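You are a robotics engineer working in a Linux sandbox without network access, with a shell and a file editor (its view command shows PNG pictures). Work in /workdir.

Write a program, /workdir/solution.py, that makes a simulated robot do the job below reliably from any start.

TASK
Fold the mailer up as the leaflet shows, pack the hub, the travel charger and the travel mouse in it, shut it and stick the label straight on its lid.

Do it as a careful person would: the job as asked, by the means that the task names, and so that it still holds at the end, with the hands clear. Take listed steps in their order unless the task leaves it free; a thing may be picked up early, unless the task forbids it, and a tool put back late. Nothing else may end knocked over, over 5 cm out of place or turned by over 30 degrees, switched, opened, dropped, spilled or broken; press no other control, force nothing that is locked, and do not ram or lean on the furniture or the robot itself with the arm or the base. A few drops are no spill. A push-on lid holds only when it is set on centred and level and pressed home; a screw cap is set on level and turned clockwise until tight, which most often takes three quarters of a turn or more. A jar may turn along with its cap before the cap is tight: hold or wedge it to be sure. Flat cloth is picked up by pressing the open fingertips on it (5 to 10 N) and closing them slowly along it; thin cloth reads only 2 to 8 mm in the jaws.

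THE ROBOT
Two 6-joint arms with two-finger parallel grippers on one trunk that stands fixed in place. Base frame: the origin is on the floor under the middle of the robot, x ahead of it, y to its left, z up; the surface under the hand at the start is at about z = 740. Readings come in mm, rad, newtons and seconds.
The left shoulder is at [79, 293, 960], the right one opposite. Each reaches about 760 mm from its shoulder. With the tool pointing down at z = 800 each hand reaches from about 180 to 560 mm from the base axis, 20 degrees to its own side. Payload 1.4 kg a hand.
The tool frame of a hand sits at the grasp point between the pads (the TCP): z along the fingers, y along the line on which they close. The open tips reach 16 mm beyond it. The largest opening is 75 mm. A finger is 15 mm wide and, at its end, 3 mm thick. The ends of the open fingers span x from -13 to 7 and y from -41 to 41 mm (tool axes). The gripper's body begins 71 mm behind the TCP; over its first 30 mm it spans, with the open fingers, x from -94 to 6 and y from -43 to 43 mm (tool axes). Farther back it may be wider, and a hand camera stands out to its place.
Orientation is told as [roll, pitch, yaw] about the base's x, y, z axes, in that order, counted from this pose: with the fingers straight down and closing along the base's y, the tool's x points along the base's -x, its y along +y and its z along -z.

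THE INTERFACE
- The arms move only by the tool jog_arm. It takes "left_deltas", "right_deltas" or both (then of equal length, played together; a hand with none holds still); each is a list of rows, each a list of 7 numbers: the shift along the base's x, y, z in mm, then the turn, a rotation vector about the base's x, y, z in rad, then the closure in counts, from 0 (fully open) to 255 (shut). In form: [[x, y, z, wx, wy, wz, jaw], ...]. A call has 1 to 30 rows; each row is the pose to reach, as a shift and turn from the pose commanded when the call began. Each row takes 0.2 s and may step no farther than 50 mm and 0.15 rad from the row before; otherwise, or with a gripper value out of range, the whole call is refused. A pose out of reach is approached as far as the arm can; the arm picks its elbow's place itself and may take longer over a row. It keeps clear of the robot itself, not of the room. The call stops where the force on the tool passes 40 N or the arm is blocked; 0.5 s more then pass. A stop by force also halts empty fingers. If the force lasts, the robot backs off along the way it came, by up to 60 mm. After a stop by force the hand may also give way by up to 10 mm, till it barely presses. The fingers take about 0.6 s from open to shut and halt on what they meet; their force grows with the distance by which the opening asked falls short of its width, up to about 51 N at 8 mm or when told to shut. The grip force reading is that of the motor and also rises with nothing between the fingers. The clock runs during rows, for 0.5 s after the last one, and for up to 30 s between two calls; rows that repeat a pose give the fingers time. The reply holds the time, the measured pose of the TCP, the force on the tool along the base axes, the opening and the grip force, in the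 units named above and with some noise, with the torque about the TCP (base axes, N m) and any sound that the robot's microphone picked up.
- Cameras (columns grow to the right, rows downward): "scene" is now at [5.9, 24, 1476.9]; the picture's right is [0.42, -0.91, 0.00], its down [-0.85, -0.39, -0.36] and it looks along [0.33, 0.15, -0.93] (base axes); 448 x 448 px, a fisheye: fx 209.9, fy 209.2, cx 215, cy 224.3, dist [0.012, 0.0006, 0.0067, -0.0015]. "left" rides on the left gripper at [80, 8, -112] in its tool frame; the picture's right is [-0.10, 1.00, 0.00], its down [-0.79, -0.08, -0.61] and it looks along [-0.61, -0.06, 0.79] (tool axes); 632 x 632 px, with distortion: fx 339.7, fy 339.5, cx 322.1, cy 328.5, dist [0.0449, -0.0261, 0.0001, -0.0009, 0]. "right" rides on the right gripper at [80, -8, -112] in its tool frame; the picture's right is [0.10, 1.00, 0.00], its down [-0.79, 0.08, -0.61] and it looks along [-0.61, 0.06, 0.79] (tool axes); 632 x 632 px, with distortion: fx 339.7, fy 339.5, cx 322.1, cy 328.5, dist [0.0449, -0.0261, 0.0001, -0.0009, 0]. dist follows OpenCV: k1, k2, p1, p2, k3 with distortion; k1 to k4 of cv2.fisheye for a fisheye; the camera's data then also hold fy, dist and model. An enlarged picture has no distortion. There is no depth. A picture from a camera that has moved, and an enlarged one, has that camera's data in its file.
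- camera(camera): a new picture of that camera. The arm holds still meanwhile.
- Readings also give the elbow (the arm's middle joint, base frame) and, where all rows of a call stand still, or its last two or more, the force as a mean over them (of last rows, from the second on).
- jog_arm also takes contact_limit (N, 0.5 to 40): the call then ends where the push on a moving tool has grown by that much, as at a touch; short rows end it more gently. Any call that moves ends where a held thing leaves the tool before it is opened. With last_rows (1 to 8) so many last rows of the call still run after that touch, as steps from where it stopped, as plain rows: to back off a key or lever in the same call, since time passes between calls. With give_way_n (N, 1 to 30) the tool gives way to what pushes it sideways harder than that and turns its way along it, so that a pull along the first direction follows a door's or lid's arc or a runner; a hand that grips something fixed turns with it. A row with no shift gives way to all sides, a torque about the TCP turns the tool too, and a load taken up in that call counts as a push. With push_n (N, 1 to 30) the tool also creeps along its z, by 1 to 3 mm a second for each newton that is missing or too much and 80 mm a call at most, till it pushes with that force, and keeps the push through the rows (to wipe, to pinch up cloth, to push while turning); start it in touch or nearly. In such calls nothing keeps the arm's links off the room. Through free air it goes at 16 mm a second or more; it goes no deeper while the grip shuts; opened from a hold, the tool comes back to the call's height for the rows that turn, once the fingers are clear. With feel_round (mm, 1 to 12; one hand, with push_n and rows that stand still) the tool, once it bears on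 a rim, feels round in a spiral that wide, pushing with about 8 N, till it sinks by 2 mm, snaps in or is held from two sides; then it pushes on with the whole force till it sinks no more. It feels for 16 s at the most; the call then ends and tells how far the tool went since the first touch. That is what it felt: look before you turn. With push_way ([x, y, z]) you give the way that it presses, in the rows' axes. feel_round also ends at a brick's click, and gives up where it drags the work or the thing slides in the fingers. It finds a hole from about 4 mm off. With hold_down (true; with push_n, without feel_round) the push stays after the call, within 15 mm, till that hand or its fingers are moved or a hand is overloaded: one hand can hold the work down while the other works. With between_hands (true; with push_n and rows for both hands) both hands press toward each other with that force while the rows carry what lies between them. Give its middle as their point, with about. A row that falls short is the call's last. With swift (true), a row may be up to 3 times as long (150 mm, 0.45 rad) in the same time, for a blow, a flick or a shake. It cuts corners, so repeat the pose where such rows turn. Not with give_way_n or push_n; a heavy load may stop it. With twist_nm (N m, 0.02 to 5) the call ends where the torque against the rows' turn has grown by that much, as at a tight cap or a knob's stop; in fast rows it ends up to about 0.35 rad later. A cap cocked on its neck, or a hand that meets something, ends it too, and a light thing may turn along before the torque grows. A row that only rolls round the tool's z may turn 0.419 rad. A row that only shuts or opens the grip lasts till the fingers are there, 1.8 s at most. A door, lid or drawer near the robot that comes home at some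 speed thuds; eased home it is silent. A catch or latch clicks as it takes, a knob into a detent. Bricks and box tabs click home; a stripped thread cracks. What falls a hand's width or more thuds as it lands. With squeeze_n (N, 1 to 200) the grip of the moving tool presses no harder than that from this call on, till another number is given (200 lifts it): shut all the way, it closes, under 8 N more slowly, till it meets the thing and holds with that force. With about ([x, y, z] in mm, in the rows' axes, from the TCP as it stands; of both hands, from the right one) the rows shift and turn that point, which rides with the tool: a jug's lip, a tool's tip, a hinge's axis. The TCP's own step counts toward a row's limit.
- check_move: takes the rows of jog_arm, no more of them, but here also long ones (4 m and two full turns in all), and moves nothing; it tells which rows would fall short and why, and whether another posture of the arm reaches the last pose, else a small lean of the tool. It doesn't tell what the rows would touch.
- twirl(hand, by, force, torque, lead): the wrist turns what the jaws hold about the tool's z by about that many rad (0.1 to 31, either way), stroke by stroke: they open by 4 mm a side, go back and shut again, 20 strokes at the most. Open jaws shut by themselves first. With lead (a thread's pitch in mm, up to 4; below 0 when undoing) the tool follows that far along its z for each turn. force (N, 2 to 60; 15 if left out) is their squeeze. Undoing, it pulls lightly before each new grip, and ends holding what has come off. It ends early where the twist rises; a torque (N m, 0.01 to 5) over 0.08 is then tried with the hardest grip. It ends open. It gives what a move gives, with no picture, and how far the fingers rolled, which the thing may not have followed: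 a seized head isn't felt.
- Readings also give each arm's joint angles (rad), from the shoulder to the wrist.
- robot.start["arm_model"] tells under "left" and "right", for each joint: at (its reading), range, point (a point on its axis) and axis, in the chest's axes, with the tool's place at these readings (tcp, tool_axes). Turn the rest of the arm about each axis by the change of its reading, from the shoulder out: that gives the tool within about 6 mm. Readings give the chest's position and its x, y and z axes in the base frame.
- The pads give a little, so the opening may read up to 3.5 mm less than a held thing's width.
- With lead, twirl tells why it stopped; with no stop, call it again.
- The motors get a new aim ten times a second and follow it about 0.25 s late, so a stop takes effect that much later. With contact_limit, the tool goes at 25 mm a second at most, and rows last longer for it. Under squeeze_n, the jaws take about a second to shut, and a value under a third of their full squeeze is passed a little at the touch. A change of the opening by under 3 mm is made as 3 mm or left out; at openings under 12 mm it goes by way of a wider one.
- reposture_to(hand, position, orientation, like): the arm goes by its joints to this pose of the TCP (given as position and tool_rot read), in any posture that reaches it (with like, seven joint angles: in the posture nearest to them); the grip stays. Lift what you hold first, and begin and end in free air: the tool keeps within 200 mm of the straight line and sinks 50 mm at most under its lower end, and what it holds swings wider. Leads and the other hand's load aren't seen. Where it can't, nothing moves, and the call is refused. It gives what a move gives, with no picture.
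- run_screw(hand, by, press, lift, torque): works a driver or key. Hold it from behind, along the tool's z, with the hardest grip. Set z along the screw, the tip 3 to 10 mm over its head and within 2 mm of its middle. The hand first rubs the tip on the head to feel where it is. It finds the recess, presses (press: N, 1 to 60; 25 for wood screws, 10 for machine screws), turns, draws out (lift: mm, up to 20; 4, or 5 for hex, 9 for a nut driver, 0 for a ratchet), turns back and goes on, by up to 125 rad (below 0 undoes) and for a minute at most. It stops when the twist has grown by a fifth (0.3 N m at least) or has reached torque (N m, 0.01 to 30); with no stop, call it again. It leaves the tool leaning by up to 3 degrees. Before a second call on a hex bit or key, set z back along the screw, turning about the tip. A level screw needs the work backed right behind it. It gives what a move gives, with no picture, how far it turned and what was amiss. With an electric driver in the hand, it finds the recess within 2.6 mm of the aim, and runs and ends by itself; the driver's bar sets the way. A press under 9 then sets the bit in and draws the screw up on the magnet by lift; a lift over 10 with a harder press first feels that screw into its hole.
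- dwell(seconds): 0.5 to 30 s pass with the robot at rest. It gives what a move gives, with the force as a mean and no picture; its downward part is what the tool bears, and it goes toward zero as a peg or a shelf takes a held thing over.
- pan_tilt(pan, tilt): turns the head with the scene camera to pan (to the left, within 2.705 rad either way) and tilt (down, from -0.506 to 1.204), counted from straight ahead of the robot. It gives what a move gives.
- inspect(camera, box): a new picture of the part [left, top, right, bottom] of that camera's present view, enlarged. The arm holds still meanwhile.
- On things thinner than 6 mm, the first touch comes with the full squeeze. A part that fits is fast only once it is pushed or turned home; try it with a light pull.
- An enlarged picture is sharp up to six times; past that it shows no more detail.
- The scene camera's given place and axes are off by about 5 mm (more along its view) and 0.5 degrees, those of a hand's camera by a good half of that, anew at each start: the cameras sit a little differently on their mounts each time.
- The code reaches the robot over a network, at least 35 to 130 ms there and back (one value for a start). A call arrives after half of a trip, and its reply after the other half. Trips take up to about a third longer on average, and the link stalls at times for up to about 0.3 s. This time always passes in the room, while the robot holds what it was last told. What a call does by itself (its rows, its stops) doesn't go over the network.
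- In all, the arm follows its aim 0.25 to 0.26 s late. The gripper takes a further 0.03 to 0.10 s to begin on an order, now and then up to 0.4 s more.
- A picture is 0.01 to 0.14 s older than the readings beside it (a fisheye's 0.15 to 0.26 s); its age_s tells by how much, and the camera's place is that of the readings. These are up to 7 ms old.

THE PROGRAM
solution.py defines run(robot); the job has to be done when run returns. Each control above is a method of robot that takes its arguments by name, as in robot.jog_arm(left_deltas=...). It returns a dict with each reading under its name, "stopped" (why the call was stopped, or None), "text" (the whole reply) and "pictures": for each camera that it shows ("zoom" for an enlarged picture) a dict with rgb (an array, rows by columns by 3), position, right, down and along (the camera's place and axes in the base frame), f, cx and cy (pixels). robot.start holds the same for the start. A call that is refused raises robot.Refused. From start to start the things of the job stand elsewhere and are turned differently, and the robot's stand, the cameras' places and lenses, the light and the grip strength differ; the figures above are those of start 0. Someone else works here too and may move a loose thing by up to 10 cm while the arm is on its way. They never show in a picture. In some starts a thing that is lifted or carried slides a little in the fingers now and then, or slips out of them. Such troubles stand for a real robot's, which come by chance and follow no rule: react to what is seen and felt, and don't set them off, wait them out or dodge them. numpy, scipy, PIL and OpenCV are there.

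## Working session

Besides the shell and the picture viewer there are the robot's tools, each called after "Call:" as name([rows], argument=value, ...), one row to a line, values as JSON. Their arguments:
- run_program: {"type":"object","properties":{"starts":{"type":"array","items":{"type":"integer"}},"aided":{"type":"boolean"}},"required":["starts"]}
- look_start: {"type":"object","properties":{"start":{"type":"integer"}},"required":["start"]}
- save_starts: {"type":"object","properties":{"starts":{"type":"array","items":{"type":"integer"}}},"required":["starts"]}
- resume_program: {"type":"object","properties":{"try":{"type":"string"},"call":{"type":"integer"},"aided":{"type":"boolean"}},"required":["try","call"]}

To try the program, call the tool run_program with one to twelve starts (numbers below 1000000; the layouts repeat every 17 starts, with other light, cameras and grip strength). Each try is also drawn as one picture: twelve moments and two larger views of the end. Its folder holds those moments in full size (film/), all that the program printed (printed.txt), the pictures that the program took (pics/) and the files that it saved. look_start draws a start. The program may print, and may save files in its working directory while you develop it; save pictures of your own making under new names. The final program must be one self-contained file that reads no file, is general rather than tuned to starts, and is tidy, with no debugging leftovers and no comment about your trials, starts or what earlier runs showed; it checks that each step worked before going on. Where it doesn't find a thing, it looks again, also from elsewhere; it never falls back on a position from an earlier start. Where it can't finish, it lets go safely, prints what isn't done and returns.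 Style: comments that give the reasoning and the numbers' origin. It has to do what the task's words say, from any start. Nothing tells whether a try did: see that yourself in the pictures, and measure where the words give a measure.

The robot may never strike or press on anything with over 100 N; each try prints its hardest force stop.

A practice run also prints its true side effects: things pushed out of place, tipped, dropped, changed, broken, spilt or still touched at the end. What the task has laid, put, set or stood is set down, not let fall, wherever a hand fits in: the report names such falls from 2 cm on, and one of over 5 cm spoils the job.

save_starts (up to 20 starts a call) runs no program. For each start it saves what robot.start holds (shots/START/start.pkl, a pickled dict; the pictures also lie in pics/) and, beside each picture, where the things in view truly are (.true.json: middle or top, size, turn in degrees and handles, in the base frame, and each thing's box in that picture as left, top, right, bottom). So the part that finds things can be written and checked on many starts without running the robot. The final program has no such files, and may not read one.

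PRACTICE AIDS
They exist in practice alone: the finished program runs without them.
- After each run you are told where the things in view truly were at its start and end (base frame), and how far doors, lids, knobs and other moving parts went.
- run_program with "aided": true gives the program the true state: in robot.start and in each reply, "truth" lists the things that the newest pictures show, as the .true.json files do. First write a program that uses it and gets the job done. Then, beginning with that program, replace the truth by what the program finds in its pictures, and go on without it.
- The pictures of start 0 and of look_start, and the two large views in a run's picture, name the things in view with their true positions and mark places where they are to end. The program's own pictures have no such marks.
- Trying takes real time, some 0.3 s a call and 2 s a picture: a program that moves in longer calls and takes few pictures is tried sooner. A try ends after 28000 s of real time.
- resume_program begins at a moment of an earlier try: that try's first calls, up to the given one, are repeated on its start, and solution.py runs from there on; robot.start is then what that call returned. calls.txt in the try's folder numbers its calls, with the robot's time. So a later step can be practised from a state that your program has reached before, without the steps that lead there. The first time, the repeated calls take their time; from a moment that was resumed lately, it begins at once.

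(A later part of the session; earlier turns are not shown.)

View /workdir/dev/a.png

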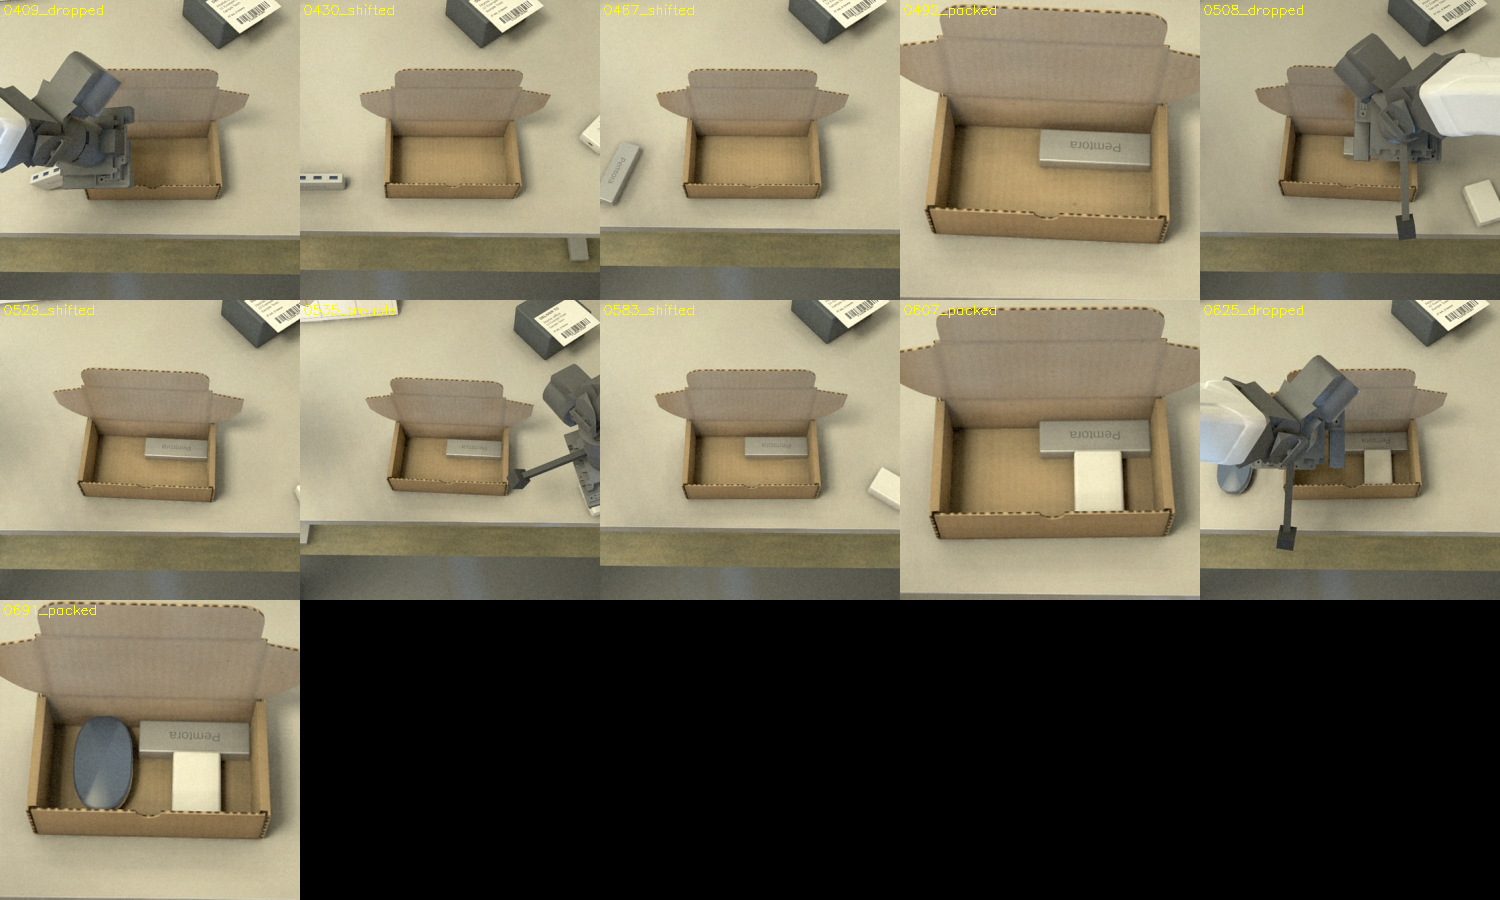

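```bash
cd /workdir && ls && wc -l src/* && cat src/f_pack.py
```

```text
ck
dev
old
pics
runs
shots
solution.py
src
start0
   176 src/a_base.py
    79 src/b_card.py
   305 src/c_arm.py
   128 src/d_blank.py
   199 src/d_sight.py
   239 src/e_bench.py
   338 src/e_move.py
   400 src/f_fold.py
   278 src/f_pack.py
   182 src/g_shut.py
   176 src/h_label.py
   110 src/i_job.py
  2610 total


# ---------------------------------------------------------------- the goods

# For each thing: the hand that packs it, that hand's lean along it and roll about it, its heading in the
# box, and the places where it passes the rim, lands and is pushed to. Lean and roll keep the hand off the
# upright lid. The tuck flap needs 8 mm inside the front wall, and there are only 12 behind hub and charger
# and 15 behind the mouse; so these are pushed up against the back wall, with a few mm to spare for errors.
Berth = namedtuple("Berth", "side lean roll heading entry landing place")
BERTHS = {
    "hub": Berth(LEFT, 22, 18, -90, (12, -26), (32, -42), (33, -42)),
    "travel charger": Berth(RIGHT, 24, 0, 0, (-14, -40), (-26, -43), (-6, -43)),
    "travel mouse": Berth(LEFT, 32, 0, 0, (0, 42), (0, 46), (10, 46))}
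LANDING_ERRORS = np.array([(0, 0, 0), (-8, 0, 6), (-8, 0, -6), (8, 0, 0)])     # of a thing that is put aside
TRAY_SHAPE = rectangle(-62, 62, -109, 109)
GRIP_HEIGHT = 3.0                   # of the fingers' lowest corner over what a thing lies on


def grasp(name, place, lean, skew=0.0, roll=0.0):
    """The pose of a hand that holds a thing across its width, leant along it and rolled about it."""
    height = GRIP_HEIGHT + 6 * sin(lean) + (LOOKS[name][1] + 16) / 2 * abs(sin(roll))
    return on_table(*place) @ pose([0, 0, height], about(UP, skew) @ about([1, 0, 0], roll) @ hand(0, lean))


def above(target):
    """From here the hand's camera sees a thing between the open fingers."""
    return pose(25 * UP) @ target @ pose([0, 0, -45])


class Packer(Folder):
    """Taking the goods up and setting them down."""

    def __init__(self, robot):
        super().__init__(robot)
        self.filled_without = {}        # for each thing, how much of the tray was filled before it went in
        self.fallen = set()             # the things that may stand on a narrow face

    def obstacles(self, name):
        """The map of heights round a thing, with the tray and its upright lid once they stand."""
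        tray = LID_Z * patch(placed(self.place, TRAY_SHAPE))
        lid = 220.0 * patch(placed(self.place, rectangle(40, 62, -144, 144)))
        return np.maximum(self.heights_but(name), np.maximum(tray, lid) * bool(self.folds))

    def choose_grasp(self, name, place, packing):
        """(cost, arm, the thing's place with the heading that the hand takes, lean, skew, roll)."""
        heights, best = self.obstacles(name), (np.inf,)
        if packing:
            ways = [(0, BERTHS[name].side, BERTHS[name].lean, 0, 0)]
        else:
            # Far things can only be taken askew or rolled; they then turn as the jaws shut.
            skews = (0, 20, -20, 35, -35) if name == "hub" else (0, 15, -15)
            rolls = (0,) if name == "travel mouse" else (0, 10, -10)        # a raised finger slips off its dome
            sides = [BERTHS[name].side] if self.folds else SIDES            # the other hand can't get past the lid
            ways = sorted((abs(lean - 20) / 5 + abs(skew) / 2 + abs(roll) + 60 * (side != BERTHS[name].side),
                           side, lean, skew, roll)
                          for side in sides for lean in (0, 20, 40) for skew in skews for roll in rolls)
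        for cost, side, *way in ways:
            for flip in (0, 180) if cost < best[0] else ():
                arm, turned = self.arms[side], place + [0, 0, flip]
                target = grasp(name, turned, *way)
                total = cost + 25 * (hindrance(arm, target, LOOKS[name][1] + 4, heights)
                                     + hindrance(arm, above(target), FULL_OPENING, heights))
                if total < best[0]:
                    best = (total, arm, turned, *way)
        return best

    def sight(self, arm, name):
        """Look at a thing with the hand's camera and correct its place. Returns False if it has been moved away."""
        picture, place = self.look_from(arm), self.things[name]
        ground = table_colour(picture, footprint(name, place, 22 + LOOKS[name][2] * 0.8))
        spots = place[:2] + np.mgrid[-24:25:4, -24:25:4].reshape(2, -1).T
        finds = [find_thing(picture, ground, look, spots, HAND_LENIENCE)
                 for look in (looks(name) if name in self.fallen else [LOOKS[name]])]
        score, found = max(finds, key=lambda find: find[0])
        trace(self, "sight", picture, name, score, None if found is None else found - place)
        if score < LIKELY or np.linalg.norm(found[:2] - place[:2]) > 22:
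            return False
        # A small difference may come from the slanted view, so the head's view still counts for a third. A large
        # one is the error of an arm at full stretch, which its own camera shares, so that is followed.
        off = np.r_[found[:2] - place[:2], wrap(found[2] - place[2], 180)]
        self.things[name] = place + off - np.clip(0.35 * off, -2, 2)
        return True

    def holds(self, arm, name):
        return abs(arm.gap - LOOKS[name][1]) < 8 or arm.laden and name in self.fallen

    def coax(self, name):
        """Drag a thing 70 mm toward the middle of an arm's range, 380 mm from its shoulder. Returns where to."""
        arm, place, heights = self.arms[BERTHS[name].side], self.things[name], self.obstacles(name)
        room = distances(heights + patch(placed(self.place, OUTLINE)) * (not self.folds))
        out = place[:2] - arm.points[0, :2]
        ways = bearing(out) + 180 * (np.linalg.norm(out) > 380) + np.array([0, 20, -20, 40, -40])
        # The straightest way that leaves 20 mm round it, as the drag may go 12 mm too far.
        goal = max((place + [70 * cos(way), 70 * sin(way), 0] for way in ways),
                   key=lambda goal: min(20, *room[patch(footprint(name, goal)) > 0]))
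        self.tow([arm], place, goal, GOODS_TOP, heights)
        return goal

    def pick(self, name, packing):
        """Take a thing up. Returns the hand and its lean."""
        cost, *choice = self.choose_grasp(name, self.things[name], packing)
        if cost == np.inf:              # a fingertip may lean any way, so it gets farther than jaws across a thing
            raise Lost(self.coax(name))
        arm, place, lean, skew, roll = choice
        view = above(grasp(name, place, lean, skew, roll))
        joints = arm.posture(view)
        self.rise(arm)
        self.play({arm: arm.swing(arm.solve(pose(35 * UP) @ view, joints)[0], FULL_OPENING)})
        plan = arm.swing(joints)
        self.play({arm: plan + plan[-1:] * 2})
        self.settle(arm)
        if not self.sight(arm, name):
            raise Lost(place)
        place = np.r_[self.things[name][:2], place[2] + wrap(self.things[name][2] - place[2], 180)]
        target, opening = grasp(name, place, lean, skew, roll), min(FULL_OPENING, LOOKS[name][1] + 18 + abs(skew) / 2)
        # Of the 9 mm that each finger has to spare, 4 are given up to keep off a near neighbour.
        room = distances(self.obstacles(name))[cells(carry(target, np.outer(SIDES, [0, opening / 2, 0])))].clip(4, 16)
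        target = target @ pose([0, (room[0] - room[1]) / 3, 0])
        self.move(arm, [pose(30 * UP) @ target], 70, opening=opening)
        if self.lower(arm, target):
            self.move(arm, [target] * 6, opening=0, squeeze_n=25)
            trace(self, "gripped", arm)
            if self.holds(arm, name):
                self.move(arm, [pose(12 * UP) @ target, pose(25 * UP) @ target @ pose([0, 0, -25])], 70)
            if self.holds(arm, name):
                return arm, lean
        self.release(arm, opening, pose(35 * UP) @ target, above(target))
        raise Lost(place)

    def lower(self, arm, target):
        """Go down the last bit to a pose. Returns False where the thing, slid in the fingers, lands early."""
        for height in (7, 0):
            self.move(arm, [pose(height * UP) @ target], 40)
            if arm.tip[2, 3] - arm.aim[2, 3] > 6:
                self.move(arm, [arm.tip], 40)
                return False
        return True

    def release(self, arm, opening, *away):
        self.move(arm, [arm.aim] * 3, opening=min(opening, FULL_OPENING), squeeze_n=200)
        self.move(arm, away, 100)

    def move_tray(self, side, goal, near_enough=(12, 20, 5)):
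        if np.any(abs(shift(self.place, goal)) > near_enough):
            self.grip_front(self.arms[side], goal)
            self.let_go(self.arms[side])
            self.park(*self.arms.values())

    def search(self, name, near):
        """The finds of a thing near a place, on each face. Narrow ones are sought only so: much looks like them."""
        spots = self.spots[1][np.linalg.norm(self.spots[1] - near, axis=1) < 130]
        picture = self.look(grid(near[0] + np.array([-190, 190]), near[1] + np.array([-190, 190]), TABLE_Z))
        trace(self, "note", "edge", picture, *[find_thing(picture, self.ground, look, spots) for look in looks(name)])
        return [find_thing(picture, self.ground, look, spots) for look in looks(name)]

    def regain(self, name, near):
        """Find a thing that was lost near a place."""
        side, finds = BERTHS[name].side, self.search(name, near)
        score, place = max(finds, key=lambda find: find[0])
        # By the wall there is no room for a finger, and a thing that leans on it looks otherwise: the tray makes way.
        around = footprint(name, place, 25) if score > SURE else near + rectangle(-80, 80, -80, 80)
        if self.folds and np.any(patch(around) & patch(placed(self.place, TRAY_SHAPE))):
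            self.move_tray(side, self.place - [0, 55 * side, 0])
            finds = self.search(name, near)
        # From aslant the outlines can be much alike; in doubt, the jaws will tell.
        if any(score > max(LIKELY, 0.8 * finds[0][0]) for score, _ in finds[1:]):
            self.fallen.add(name)
            self.things[name] = max(finds, key=lambda find: find[0])[1]
        else:
            self.fallen.discard(name)
            self.seek(name)

    def set_aside(self, name, needed):
        """Have a thing lie flat outside the cells needed, turned so that it can be taken for packing."""
        for _ in range(7):
            place = self.things[name]
            if not (name in self.fallen or np.any(needed & patch(footprint(name, place)))
                    or self.choose_grasp(name, place, True)[0] >= 30):
                return
            try:
                arm, lean = self.pick(name, False)
                place = self.things[name] = self.free_spot(name, arm, lean, needed)
                self.put_down(arm, name, lean)
            except Lost as lost:
                self.withdraw()
                self.regain(name, lost.place)
                continue
            self.seek(name)
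            if np.linalg.norm(self.things[name][:2] - place[:2]) < 15 and arm.side == BERTHS[name].side:
                return

    def put_down(self, arm, name, lean):
        """Set a held thing on its place. One held on edge is tilted well past the 27 degrees at which it goes over."""
        on_edge, heights = arm.gap < LOOKS[name][1] - 8, self.obstacles(name)
        target = min((grasp(name, self.things[name], lean, 0, roll) for roll in ((45, -45) if on_edge else (0,))),
                     key=lambda target: hindrance(arm, target, FULL_OPENING, heights))
        self.bring(arm, target)
        self.move(arm, [pose(14 * UP) @ target], 70)
        self.lower(arm, target)
        self.release(arm, LOOKS[name][1] + 16, target @ pose([0, 0, -70]) if on_edge else pose(30 * UP) @ target)
        trace(self, "put", arm)
        self.fallen.discard(name)

    def bring(self, arm, target):
        """Carry a thing to above a pose, no higher than what stands on the way asks for."""
        low = [arm.tip_at(step[0])[:3, 3] for step in arm.swing(arm.posture(pose(45 * UP) @ target))]
        height = max(45, 5 + cv2.dilate(self.heights, disc(50))[cells(low[2:-2] or low)].max())
        self.rise(arm, height=height + GRIP_HEIGHT)
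        self.play({arm: arm.swing(arm.solve(pose(height * UP) @ target, arm.posture(pose(45 * UP) @ target))[0])})

    def free_spot(self, name, arm, lean, needed):
        packer, heights = self.arms[BERTHS[name].side], self.obstacles(name)
        spots = self.spots[0][::5]
        out = spots - packer.points[0, :2]
        places = np.concatenate([np.c_[spots, bearing(out.T) + turned] for turned in (0, 40, -40)])
        corners = placed(places, edge_points(footprint(name, (0, 0, 0)), 20)[0])
        room = np.min([distances(needed)[cells(corners)] - 12, distances(heights)[cells(corners)] - 30,
                       corners[..., 0] - self.edge - 25], axis=(0, 2))
        cost = np.linalg.norm(places[:, :2] - self.things[name][:2], axis=1) + 20 * np.maximum(0, -room)
        reach = np.linalg.norm(places[:, :2] - arm.points[0, :2], axis=1)
        for place in places[np.argsort(cost + 1000 * (reach > 530))]:
            target = grasp(name, place, lean)
            if all(self.choose_grasp(name, place + off, True)[0] == 0 for off in LANDING_ERRORS) and not any(
                    hindrance(arm, at, FULL_OPENING, heights) for at in (target, pose(45 * UP) @ target)):
                return place
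        raise Stuck(f"there is no room to put the {name} aside")

    def filled(self):
        """The area of what isn't card in the box, as far as the head sees over the front wall."""
        self.park(*self.arms.values())
        self.survey("lid")
        points = carry(self.box, grid(np.arange(-34, 51, 2), np.arange(-88, 89, 2), 19))
        picture = self.look(points)
        return 4 * np.sum(picture.sample(brownness(picture, self.ground), points) <= 0)

    def stow(self, name):
        """Bring a thing in over the side wall and set it on the tray's floor."""
        berth = BERTHS[name]

        def at(x, y, z):
            tilted = pose([x, y, CARD + z + LOOKS[name][1] / 2 * sin(berth.roll)],
                          about(UP, berth.heading) @ about([1, 0, 0], berth.roll))
            return self.box @ tilted @ invert(on_table(0, 0, 0)) @ grasp(name, (0, 0, 0), berth.lean)
        arm, _ = self.pick(name, True)
        self.bring(arm, at(0, arm.side * 230, -CARD))
        self.survey("lid")
        over, entry, home = at(-20, berth.entry[1], 70), at(*berth.entry, 62), at(*berth.place, 0)
        self.move(arm, [at(0, arm.side * 200, 70), at(-20, arm.side * 150, 70), over, entry], 120)
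        self.settle(arm)
        trace(self, "over", arm)
        if not self.holds(arm, name):
            raise Lost(arm.tip[:3, 3])
        self.move(arm, [at(*berth.entry, 40), at(*berth.landing, 26), at(*berth.landing, 14)], 40)
        self.lower(arm, blend(at(*berth.landing, 0), home, 0.5))
        self.move(arm, [pose((arm.aim - home)[:3, 3] * UP) @ home], 30)
        trace(self, "down", arm)
        self.release(arm, arm.gap + 9, at(*berth.place, 26), entry, pose(20 * UP) @ over)
        self.stand_by(arm)

    def pack(self, name, rest):
        """Get a thing into the tray, which is to stand at a place; if it is lost on the way, find it again."""
        near = None
        for _ in range(6):
            # The least that shows of a thing is the charger's 2000 square mm.
            if (area := self.filled()) > self.filled_without.setdefault(name, area) + 900:
                del self.things[name]
                return
            if near is not None:
                self.regain(name, near)
            self.set_aside(name, patch(placed(rest, rectangle(-110, 110, -170, 170))))
            self.move_tray(BERTHS[name].side, rest, (25, 30, 10))
            try:
                self.stow(name)
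                near = self.place[:2]
            except Lost as lost:
                self.withdraw()
                near = lost.place
        raise Stuck(f"the {name} doesn't get into the box")
```

```bash
cd /workdir && cat src/a_base.py src/b_card.py src/c_arm.py
```

```text
"""Fold a roll-end mailer, pack three things in it, shut it and label it.

The order of work (see Job.steps):
1. The flat blank serves as a gauge: pictures of it give the errors of the cameras and of both arms.
2. The table is mapped. Each step is gone through in the mind, to choose a place for it where the
   arms have room, and goods that lie there are put aside.
3. The blank is dragged to the table's edge and opened, and walls, ears and double side walls are folded.
4. The goods are set into the tray, the lid's flaps are folded, and the lid is tucked in.
5. The label is peeled from its feeder, set straight in the air, laid on the lid and pressed on.
Each step is checked by picture, by the jaws' opening, by the arm's lag or by sound. One that has gone
wrong is begun again from how things then lie.

Lengths are mm and forces N. Angles are degrees, except joint angles and rotation vectors (rad).
"""
import copy
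import re
from collections import namedtuple
from contextlib import suppress

import cv2
import numpy as np
from numpy.lib.stride_tricks import sliding_window_view
from scipy.ndimage import map_coordinates
from scipy.optimize import least_squares
from scipy.spatial.distance import cdist
from scipy.spatial.transform import Rotation

TABLE_Z = 740.0
LEFT, RIGHT = 1, -1                 # a side is the sign of y on that side
SIDES = (LEFT, RIGHT)
UP = np.array([0.0, 0.0, 1.0])


class Stuck(Exception):
    """A step did not work."""


class Lost(Stuck):
    """A thing isn't in the hand that should have it; it is to be sought near a place."""

    def __init__(self, place):
        super().__init__("a thing isn't in the hand")
        self.place = np.array(place[:2])


# ---------------------------------------------------------------- geometry

def turn(vector):
    return cv2.Rodrigues(np.asarray(vector, float))[0]


def turn_vector(matrix):
    return Rotation.from_matrix(matrix).as_rotvec()


def about(axis, degrees):
    return turn(np.radians(degrees) * np.asarray(axis, float))


def pose(place, axes=np.eye(3)):
    out = np.eye(4)
    out[:3, :3], out[:3, 3] = axes, place
    return out


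def invert(frame):
    return pose(-frame[:3, :3].T @ frame[:3, 3], frame[:3, :3].T)


def carry(frame, points):
    """Points given in a frame, in the frame that it is given in."""
    return np.asarray(points, float) @ frame[:3, :3].T + frame[:3, 3]


def nudge(six):
    """The pose for a shift and a rotation vector."""
    return pose(six[:3], turn(six[3:6]))


def blend(a, b, share):
    swing = turn_vector(b[:3, :3] @ a[:3, :3].T)
    return pose(a[:3, 3] + share * (b[:3, 3] - a[:3, 3]), turn(share * swing) @ a[:3, :3])


def apart(a, b):
    """Distance (mm) and angle (rad) between two poses."""
    cosine = (np.sum(a[:3, :3] * b[:3, :3]) - 1) / 2
    return np.linalg.norm(a[:3, 3] - b[:3, 3]), np.arccos(np.clip(cosine, -1, 1))


def on_table(x, y, heading):
    return pose([x, y, TABLE_Z], about(UP, heading))


def unit(vector):
    vector = np.asarray(vector, float)
    return vector / (np.linalg.norm(vector, axis=-1, keepdims=True) + 1e-12)


def cos(degrees):
    return np.cos(np.radians(degrees))


def sin(degrees):
    return np.sin(np.radians(degrees))


def bearing(vector):
    return np.degrees(np.arctan2(vector[1], vector[0]))


def wrap(degrees, period=360):
    return (degrees + period / 2) % period - period / 2


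def shift(place, goal):
    """From one place (x, y, heading) to another."""
    return np.array([goal[0] - place[0], goal[1] - place[1], wrap(goal[2] - place[2])])


def climb(score, ways):
    """The numbers near zero that score highest, sought along the ways in ever shorter steps."""
    x = np.zeros(ways.shape[1])
    best = score(x)
    for step in (16, 8, 4, 2, 1, 0.5):
        before = None
        while before != best:
            before = best
            for way in np.r_[ways, -ways] * step:
                while (tried := score(x + way)) > best:
                    x, best = x + way, tried
    return x


# ---------------------------------------------------------------- pictures

class Picture:
    """A camera's picture with its lens, and the pose that the camera is believed to have had."""

    def __init__(self, data, frame=None):
        self.data, self.rgb = data, data["rgb"]
        axes = Rotation.from_matrix(np.c_[data["right"], data["down"], data["along"]])
        self.told = pose(data["position"], axes.as_matrix())
        self.frame = self.told if frame is None else frame

    def pixels(self, points, frame=None):
        data = self.data
        x, y, z = np.moveaxis(carry(invert(self.frame if frame is None else frame), points), -1, 0)
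        k = data.get("dist")
        if data.get("model") == "fisheye":
            r = np.hypot(x, y) + 1e-9
            t = np.arctan2(r, z)
            scale = (t + k[0] * t ** 3 + k[1] * t ** 5 + k[2] * t ** 7 + k[3] * t ** 9) / r
            a, b = x * scale, y * scale
        else:
            a, b = x / np.maximum(z, 1e-3), y / np.maximum(z, 1e-3)
            if k is not None:
                r2 = np.minimum(a * a + b * b, 2.2)     # the polynomial holds only up to the corners
                scale = 1 + k[0] * r2 + k[1] * r2 ** 2 + k[4] * r2 ** 3
                a, b = (a * scale + 2 * k[2] * a * b + k[3] * (r2 + 2 * a * a),
                        b * scale + k[2] * (r2 + 2 * b * b) + 2 * k[3] * a * b)
        # cx and cy count from a pixel's corner, array indices from its middle.
        return np.stack([data["cx"] - 0.5 + data["f"] * a,
                         data["cy"] - 0.5 + data.get("fy", data["f"]) * b], -1)

    def logs(self, blur=0.8):
        """Logarithms of red, green and blue: their differences don't depend on light or shade."""
        return np.log(cv2.GaussianBlur(self.rgb.astype(np.float32), (0, 0), blur) + 2)

    def sample(self, image, points):
        """The values of an image of this picture's size at points in the room; nan outside it."""
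        at = self.pixels(points).astype(np.float32).reshape(-1, 2)
        rows = np.pad(at, ((0, 1024 - len(at) % 1024), (0, 0))).reshape(-1, 1024, 2)    # remap takes only grids
        values = cv2.remap(image, rows, None, cv2.INTER_LINEAR, borderValue=(np.nan,) * 4)
        return values.reshape(rows.size // 2, -1)[:len(at)].reshape(np.shape(points)[:-1] + image.shape[2:])


# ---------------------------------------------------------------- the mailer
# Its frame lies on the table under the middle of its floor: x toward the lid, y to the left, z up.
# The measures are those of the blank, taken from pictures of it straightened to the table's plane.

CARD = 2.8                          # thickness; the creases turn about its middle
FLOOR_X, FLOOR_Y = 56.5, 103.2      # from the middle to the creases of the walls
WALL = 57.0                         # from a wall's crease to its top
LID = 110.0                         # from its crease to that of the tuck flap
EAR_Y, WING_Y = 100.0, 92.0         # creases of the ears and of the lid's wings
TUCK_Y = 87.3                       # end of the tuck flap
RIM = 7.0                           # the strip between the outer and the inner leaf of a double side wall
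SIDE_END = 222.2                    # end of the inner leaf
LID_Z = 57.5                        # height of the shut box

# The left half of the blank's outline, from the tuck flap round to the thumb notch.
OUTLINE = np.array([
    (273.9, 0), (273.9, 67), (271, 77), (263.5, 84.4), (253.5, 87.3), (224, 87.3), (223, 92), (217, 92),
    (200, 140), (163, 140), (145.8, 130.3), (130.1, 118.4), (119.8, 105.3), (115.5, 92), (113.5, 92),
    (113, 100), (111.6, 101), (109.8, 127), (95.8, 152.3), (63, 152.3), (58.2, 149), (58.1, 160),
    (54.2, 160), (51.1, 222.2), (-51.1, 222.2), (-54.2, 160), (-58.1, 160), (-58.2, 149), (-63, 152.3),
    (-95.8, 152.3), (-109.8, 127), (-111.6, 101), (-113.4, 100), (-113.4, 11), (-105.5, 8), (-102, 0)])
OUTLINE = np.r_[OUTLINE, OUTLINE[-2:0:-1] * [1, -1]]


def rectangle(x0, x1, y0, y1):
    return [(x0, y0), (x1, y0), (x1, y1), (x0, y1)]


def list_panels():
    """{panel: (the panel it hangs on, a point of its crease, the way it lies from there, its corners)}."""
    top, lid, rim = FLOOR_X + WALL, FLOOR_X + WALL + LID, FLOOR_Y + WALL
    tuck = [(273.9, 67), (271, 77), (263.5, 84.4), (253.5, 87.3), (lid, 87.3)]
    panels = {
        "floor": (None, (FLOOR_X, 0), (-1, 0), rectangle(-FLOOR_X, FLOOR_X, -FLOOR_Y, FLOOR_Y)),
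        "front": ("floor", (-FLOOR_X, 0), (-1, 0), rectangle(-top, -FLOOR_X, -EAR_Y, EAR_Y)),
        "back": ("floor", (FLOOR_X, 0), (1, 0), rectangle(FLOOR_X, top, -EAR_Y, EAR_Y)),
        "lid": ("back", (top, 0), (1, 0), rectangle(top, lid, -WING_Y, WING_Y)),
        "tuck": ("lid", (lid, 0), (1, 0), [(x, -y) for x, y in tuck[::-1]] + tuck)}
    ear = np.array([(58.2, EAR_Y), (111.6, EAR_Y), (109.8, 127), (95.8, 152.3), (63, 152.3), (58.2, 149)])
    wing = [(115.5, WING_Y), (217, WING_Y), (200, 140), (163, 140), (145.8, 130.3), (130.1, 118.4), (119.8, 105.3)]
    inner = [(-54, rim + RIM), (54, rim + RIM), (51.1, SIDE_END), (-51.1, SIDE_END)]
    for side in SIDES:
        for name, parent, y, corners in [
                ("front ear", "front", EAR_Y, ear[::-1] * [-1, 1]),
                ("back ear", "back", EAR_Y, ear),
                ("wing", "lid", WING_Y, wing),
                ("outer", "floor", FLOOR_Y, rectangle(-58.1, 58.1, FLOOR_Y, rim)),
                ("rim", ("outer", side), rim, rectangle(-54.2, 54.2, rim, rim + RIM)),
                ("inner", ("rim", side), rim + RIM, inner)]:
            panels[name, side] = (parent, (0, side * y), (0, side), np.array(corners)[::side] * [1, side])
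    return {name: (parent, np.r_[point, CARD / 2], np.r_[way, 0], np.array(corners, float))
            for name, (parent, point, way, corners) in panels.items()}


PANELS = list_panels()


def panel_frames(box, folds):
    """For each panel the pose that takes its points in the flat blank to where the folds put them."""
    frames = {None: box}
    for name, (parent, point, way, _) in PANELS.items():
        bend = about([way[1], -way[0], 0], folds.get(name, 0.0))
        frames[name] = frames[parent] @ pose(point - bend @ point, bend)
    del frames[None]
    return frames


def edge_points(corners, spacing, shortest=10.0):
    """Points along the edges of an anticlockwise polygon, and the outward normal at each."""
    points, normals = [], []
    for a, b in zip(corners, np.roll(corners, -1, 0)):
        length, way = np.linalg.norm(b - a), unit(b - a)
        if length >= shortest:
            for t in np.linspace(2.5, length - 2.5, max(2, int(length / spacing))):
                points.append([*(a + way * t), 0])
                normals.append([way[1], -way[0], 0])
    return np.array(points), np.array(normals)


# ---------------------------------------------------------------- the arms

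JOINTS = [0, 1, 3, 4, 5, 6]         # the third of the seven readings is no joint
STRAIGHT_DOWN = np.diag([-1.0, 1.0, -1.0])
TIP = pose([0, 0, 16])              # poses of a hand are those of the point between its fingers' ends
WRIST = np.array([-44.0, 0.0, -256.0])      # from that point to the joint that tilts the hand
FULL_OPENING = 75.0
# Joint angles with the hand high up and outside the head camera's view of the table.
PARKED = np.array([-0.55, -0.05, 1.75, 1.40, 1.57, -0.5])
STRETCHED = 0.4                     # the elbow's least angle; at 0.24 the arm is straight, and only 2 mm longer
# N m for each rad that a joint lags behind its command, from pressing on the table.
STIFFNESS = np.array([300.0, 280.0, 250.0, 22.0, 15.0, 10.0])

# An arm's errors: the pose of its foot (6 numbers), the zero of each joint (6), the seat of its
# camera (6) and the sag of each joint (6, rad per N m). USUAL and SPREAD are what is expected.
FOOT, ZERO, SEAT, SAG = (slice(i, i + 6) for i in range(0, 24, 6))
USUAL = np.r_[np.zeros(18), 0, 0.001, 0.0003, 0.007, 0.007, 0]
SPREAD = np.r_[15, 15, 10, 0.02, 0.02, 1e-6, 0.02, 0.02, 0.02, 0.06, 0.06, 0.06,
               3, 3, 4, 0.006, 0.006, 0.006, 1e-6, 0.0005, 0.0007, 0.002, 0.002, 1e-6]
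PLAY = np.array([1.5, 0.5, 0.25, 0.3, 0.55, 0.4]) / 1000    # half the backlash of each gear
LINK_KG = np.array([1.47, 0.98, 0.47, 0.4, 0.6])            # rough; the sag is fitted against them


def hand(yaw=0.0, lean=0.0, toward=0.0):
    """Axes of a hand whose camera looks along yaw, leant so that its fingers point toward a bearing."""
    return about([sin(toward), -cos(toward), 0], lean) @ about(UP, yaw) @ STRAIGHT_DOWN


class Arm:
    """The model of one arm: where its fingertips truly are, and what to command to get them somewhere."""

    def __init__(self, start, side):
        self.side, self.name = side, "left" if side == LEFT else "right"
        model = start["arm_model"][self.name]
        chest = pose(start["chest position"], np.transpose(start["chest axes"]))
        self.zero = np.array(model["at"])[JOINTS]
        self.low, self.high = np.array(model["range"])[JOINTS].T + [[0.02], [-0.02]]
        self.low[2] = STRETCHED
        self.points = carry(chest, np.array(model["point"])[JOINTS])
        self.axes = unit(np.array(model["axis"])[JOINTS] @ chest[:3, :3].T)
        self.tool = chest @ pose(model["tcp"], Rotation.from_matrix(np.transpose(model["tool_axes"])).as_matrix())
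        self.errors = USUAL.copy()
        self.sightings = []
        self.finger_ends = []
        self.opening = FULL_OPENING
        self.read(start)
        self.mount = invert(self.reading) @ Picture(start["pictures"][self.name]).told
        self.goal = self.joints.copy()      # where the joints are meant to be ...
        self.push = np.zeros(3)             # ... the force meant for the fingertips there ...
        self.command = self.reading         # ... and the pose of the TCP that was asked for that
        self.trim = np.zeros(3)             # added to each command, for what the tool rests off it
        self.slack = np.zeros(6)            # how far each link trails its motor within the backlash
        self.give = 0.35                    # the rad by which a pose at a limit may be turned otherwise than asked

    def read(self, reply):
        turned = Rotation.from_euler("xyz", reply[self.name + "_tool_rot"]).as_matrix()
        self.reading = pose(reply[self.name + "_position"], turned @ STRAIGHT_DOWN)
        self.gap = reply[self.name + "_opening"]
        self.force = np.array(reply.get(self.name + "_mean force", reply[self.name + "_ft_force"]))
        # The pose is read more finely than the joints are, so the joints are worked out from it.
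        coarse = np.array(reply[self.name + "_joint angles"])[JOINTS]
        self.joints = self.solve(self.reading, coarse, lambda q: self.chain(q)[0], limited=False)[0]

    def chain(self, joints):
        """The TCP's pose as it would be read, and a point on and the direction of each joint's axis."""
        axes, place = np.eye(3), np.zeros(3)
        points, ways = np.empty((6, 3)), np.empty((6, 3))
        for i in range(6):
            points[i], ways[i] = axes @ self.points[i] + place, axes @ self.axes[i]
            axes = axes @ turn(self.axes[i] * (joints[i] - self.zero[i]))
            place = points[i] - axes @ self.points[i]
        return pose(place, axes) @ self.tool, points, ways

    def weight(self, joints):
        """The torque of the arm's own weight on each joint."""
        tool, points, ways = self.chain(joints)
        middles = np.r_[(points[1:4] + points[2:5]) / 2, points[5:], [carry(tool, [-44, 0, -90])]]
        mass = np.cumsum(LINK_KG[::-1])[::-1, None]
        lever = np.cumsum((middles * LINK_KG[:, None])[::-1], 0)[::-1] - mass * points[1:]
        return np.r_[0, 0.00981 * (lever[:, 0] * ways[1:, 1] - lever[:, 1] * ways[1:, 0])]

    def tip_at(self, joints, errors=None):
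        """Where the fingertips truly are when the joints read so."""
        errors = self.errors if errors is None else errors
        foot = pose(self.points[0]) @ nudge(errors[FOOT]) @ pose(-self.points[0])
        return foot @ self.chain(joints + errors[ZERO] + errors[SAG] * self.weight(joints))[0] @ TIP

    def camera_seat(self, errors=None):
        """The pose of the hand's camera, from the fingertips."""
        return invert(TIP) @ self.mount @ nudge((self.errors if errors is None else errors)[SEAT])

    @property
    def tip(self):
        return self.tip_at(self.joints - self.slack)

    @property
    def aim(self):
        return self.tip_at(self.goal)

    @property
    def laden(self):
        """Whether the jaws are shut on one of the goods, of which the thinnest measures 17 mm."""
        return self.opening == 0 and self.gap > 12

    def solve(self, target, joints, forward=None, limited=True, lever=200.0):
        """Joint angles near the given ones for a pose, and by how much (mm) they miss it."""
        forward = forward or self.tip_at
        for _ in range(40):
            now = forward(joints)
            # A turn is weighed by a lever: as a rule the way from the wrist to the fingers.
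            miss = np.r_[target[:3, 3] - now[:3, 3], lever * turn_vector(target[:3, :3] @ now[:3, :3].T)]
            if miss @ miss < 0.002:
                break
            tool, points, ways = self.chain(joints)
            slopes = np.c_[np.cross(ways, tool[:3, 3] - points), lever * ways]
            for _ in range(3):          # a joint that would pass its limit is left out
                step = np.linalg.solve(slopes @ slopes.T + 25 * np.eye(6), slopes @ miss)
                held = limited & np.where(step < 0, joints <= self.low, joints >= self.high) & (step != 0)
                if not held.any():
                    break
                slopes[held] = 0
            if abs(step).max() < 2e-5:
                break
            joints = joints + step * min(1, 0.4 / abs(step).max())
            if limited:
                joints = np.clip(joints, self.low, self.high)
        return joints, np.linalg.norm(miss)

    def reach(self, target, joints):
        """The same for a move: where the pose lies a little past a joint's limit, at least its place is kept."""
        joints, miss = self.solve(target, joints)
        if miss > 1 and self.give:
            near = self.solve(target, joints, lever=15.0)[0]
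            far, wide = apart(target, self.tip_at(near))
            if wide < self.give:
                return near, far
        return joints, miss

    def posture(self, target):
        """Joint angles for a pose with the elbow up and the wrist unflipped, or None if out of reach."""
        way = target[:2, 3] - self.points[0, :2]
        seed = np.array([-self.side * np.arctan2(way[1], way[0]), 0.6, 1.6, 0.8, 1.57, 0.0])
        joints, miss = self.reach(target, seed)
        return joints if miss < 1 else None

    def leeway(self, joints):
        """How far the joint nearest to a limit is from it. The last of the elbow's stretch gives little reach."""
        return np.minimum((joints - self.low) * [1, 1, 0.2, 1, 1, 1], self.high - joints).min()

    def asked(self, joints, push):
        """The pose to command so that the soft joints press with that force where they are stopped."""
        tool, points, ways = self.chain(joints)
        torques = np.cross(ways, (tool @ TIP)[:3, 3] - points) @ push / 1000
        return pose(self.trim) @ self.chain(np.clip(joints + torques / STIFFNESS, self.low, self.high))[0]

    def row(self, to, opening):
        """The row of jog_arm for a pose of the TCP and an opening."""
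        swing = turn_vector(to[:3, :3] @ self.command[:3, :3].T)
        return np.r_[(to - self.command)[:3, 3], swing, np.clip(255 * (1 - opening / FULL_OPENING), 0, 255)].tolist()

    # A plan is a list of steps (joints, push, opening), one for each 0.2 s.

    def along(self, poses, speed=100.0, push=(0, 0, 0), opening=None):
        """Plan straight lines through the poses at a speed (mm/s); push and opening may be one for each."""
        pushes = np.broadcast_to(np.asarray(push, float), (len(poses), 3))
        openings = np.broadcast_to(self.opening if opening is None else opening, len(poses))
        plan, joints, last = [], self.goal, (self.aim, self.push, self.opening)
        for now in zip(poses, pushes, openings):
            far, wide = apart(last[0], now[0])
            # A push grows by 3 N a step at most, so that it doesn't come as a blow.
            count = int(np.ceil(max(max(far, 200 * wide) / (0.2 * speed), np.linalg.norm(now[1] - last[1]) / 3, 1)))
            for share in np.arange(1, count + 1) / count:
                joints, miss = self.reach(blend(last[0], now[0], share), joints)
                if miss > 6:
                    raise Stuck(f"the {self.name} hand can't reach {np.round(now[0][:3, 3])}")
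                plan.append((joints, last[1] + share * (now[1] - last[1]), last[2] + share * (now[2] - last[2])))
            last = now
        return plan

    def swing(self, joints, opening=None):
        """Plan a move through free air by the joints."""
        if joints is None:
            raise Stuck(f"a place is out of the {self.name} hand's reach")
        count = int(np.ceil(abs(joints - self.goal).max() / 0.12)) + 1
        opening = self.opening if opening is None else opening
        return [(self.goal + (joints - self.goal) * i / count, np.zeros(3), opening) for i in range(1, count + 1)]


def shorten(steps):
    """Divide steps {arm: (pose, opening)} so that none is longer than a row may be: 50 mm and 0.15 rad."""
    out, last = [], {arm: arm.command for arm in steps[0]}
    for step in steps:
        parts = int(max(max(np.divide(apart(last[arm], step[arm][0]), (48, 0.145))) for arm in step)) + 1
        out += [{arm: (blend(last[arm], to, (k + 1) / parts), opening) for arm, (to, opening) in step.items()}
                for k in range(parts)]
        last = {arm: step[arm][0] for arm in step}
    return out


def harmless(stopped, heard):
    """Whether a move may go on, given why its last call was stopped and the text of all its calls."""
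    if not stopped:
        # A push is asked for as a pose beyond the work, so it may fall a little short without harm.
        misses = [float(miss) for miss in re.findall(r"short by ([\d.]+) mm", heard)]
        return len(misses) < 20 and max(misses, default=0) < 25
    if "left the tool" in stopped:      # card that gives way between the jaws is taken for a dropped thing
        return heard.count("left the tool") < 9
    # Card that lands on its edge makes the force peak for a moment. What is truly in the way stops the hand again.
    return "passed its limit" in stopped and heard.count("passed its limit") < 2


class Rig:
    """The robot, with the errors of its arms and cameras taken out."""

    def __init__(self, robot):
        self.robot = robot
        self.arms = {side: Arm(robot.start, side) for side in SIDES}
        self.reply = robot.start
        self.head = None                # the head camera's whole picture; the head then stays put

    def note(self, reply):
        self.reply = reply
        for arm in self.arms.values():
            arm.read(reply)
        return reply

    def anchor(self, arm):
        """Command the pose that the arm is in, as rows count from the command. Returns what was heard meanwhile."""
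        turned = Rotation.from_matrix(arm.reading[:3, :3] @ STRAIGHT_DOWN).as_euler("xyz")
        arm.command = arm.reading
        try:
            return self.note(self.robot.reposture_to(hand=arm.name, position=arm.command[:3, 3].tolist(),
                                                     orientation=turned.tolist(),
                                                     like=self.reply[arm.name + "_joint angles"]))["text"]
        except self.robot.Refused:
            return ""                   # the reading is within a millimetre or two of the command

    def play(self, plans, **options):
        """Run the plans {arm: plan} together. Returns what was heard meanwhile."""
        plans = {arm: plans.get(arm, [(arm.goal, arm.push, arm.opening)]) for arm in self.arms.values()}
        steps = [{} for _ in range(max(len(plan) for plan in plans.values()))]
        carrying = [arm for arm, plan in plans.items() if arm.laden and plan[-1][2] == 0]
        for arm, plan in plans.items():
            for i, step in enumerate(steps):
                joints, arm.push, arm.opening = plan[min(i, len(plan) - 1)]
                arm.slack, arm.goal = np.clip(arm.slack + joints - arm.goal, -PLAY, PLAY), joints
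                step[arm] = arm.asked(joints, arm.push), arm.opening
        heard = ""
        while steps:
            steps = shorten(steps)
            reply = self.note(self.robot.jog_arm(
                **{arm.name + "_deltas": [arm.row(*step[arm]) for step in steps[:30]] for arm in plans}, **options))
            heard, stopped = heard + reply["text"], reply["stopped"]
            # A call ends with the row in which it is stopped or falls short.
            row = re.search(r"(?:stopped in|as the arm can:) row (\d+)", reply["text"])
            done = int(row[1]) if row else len(steps[:30])
            for arm in plans:
                arm.command = steps[done - 1][arm][0]
                if stopped or arm.name + " hand out of reach" in reply["text"]:
                    heard += self.anchor(arm)
            emptied = [arm for arm in carrying if "left the tool" in heard and not arm.laden]
            if emptied or not harmless(stopped, heard):
                for arm in plans:
                    arm.goal, arm.push = arm.joints.copy(), np.zeros(3)
                if emptied:
                    raise Lost(emptied[0].tip[:3, 3])
                raise Stuck(f"a move ended early ({(stopped or 'out of reach').split(' (the')[0]})")
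            steps = steps[done - bool(stopped):]
        return heard

    def move(self, arm, poses, speed=100.0, push=(0, 0, 0), opening=None, **options):
        return self.play({arm: arm.along(poses, speed, push, opening)}, **options)

    def settle(self, *arms):
        """In free air, take out what the hands have come to rest off their aims."""
        for _ in range(2):
            off = {arm: arm.aim[:3, 3] - arm.tip[:3, 3] for arm in arms}
            arms = [arm for arm in arms if np.linalg.norm(off[arm]) > 1.2]
            for arm in arms:
                arm.trim = np.clip(arm.trim + 0.8 * off[arm], -12, 12)
            if arms:
                self.play({arm: arm.along([arm.aim]) * 2 for arm in arms})

    def rest(self, seconds=0.5):
        self.note(self.robot.dwell(seconds=seconds))

    def aim_head(self, pan=0.0, tilt=1.1):
        self.note(self.robot.pan_tilt(pan=pan, tilt=tilt))
        self.rest()
        self.head = Picture(self.robot.camera(camera="scene")["pictures"]["scene"])

    def look(self, points):
        """An enlarged picture from the head that takes in the points."""
        at = self.head.pixels(points).reshape(-1, 2)
        size = self.head.rgb.shape[0]
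        half = min(max(np.ptp(at, axis=0).max() / 2 + 2, 20), size / 2)
        middle = np.clip((at.min(0) + at.max(0)) / 2, half, size - half)
        box = [int(v) for v in np.r_[middle - half, middle + half].round()]
        return Picture(self.robot.inspect(camera="scene", box=box)["pictures"]["zoom"], self.head.frame)

    def look_from(self, arm):
        data = self.robot.camera(camera=arm.name)["pictures"][arm.name]
        return Picture(data, arm.tip @ arm.camera_seat())
```

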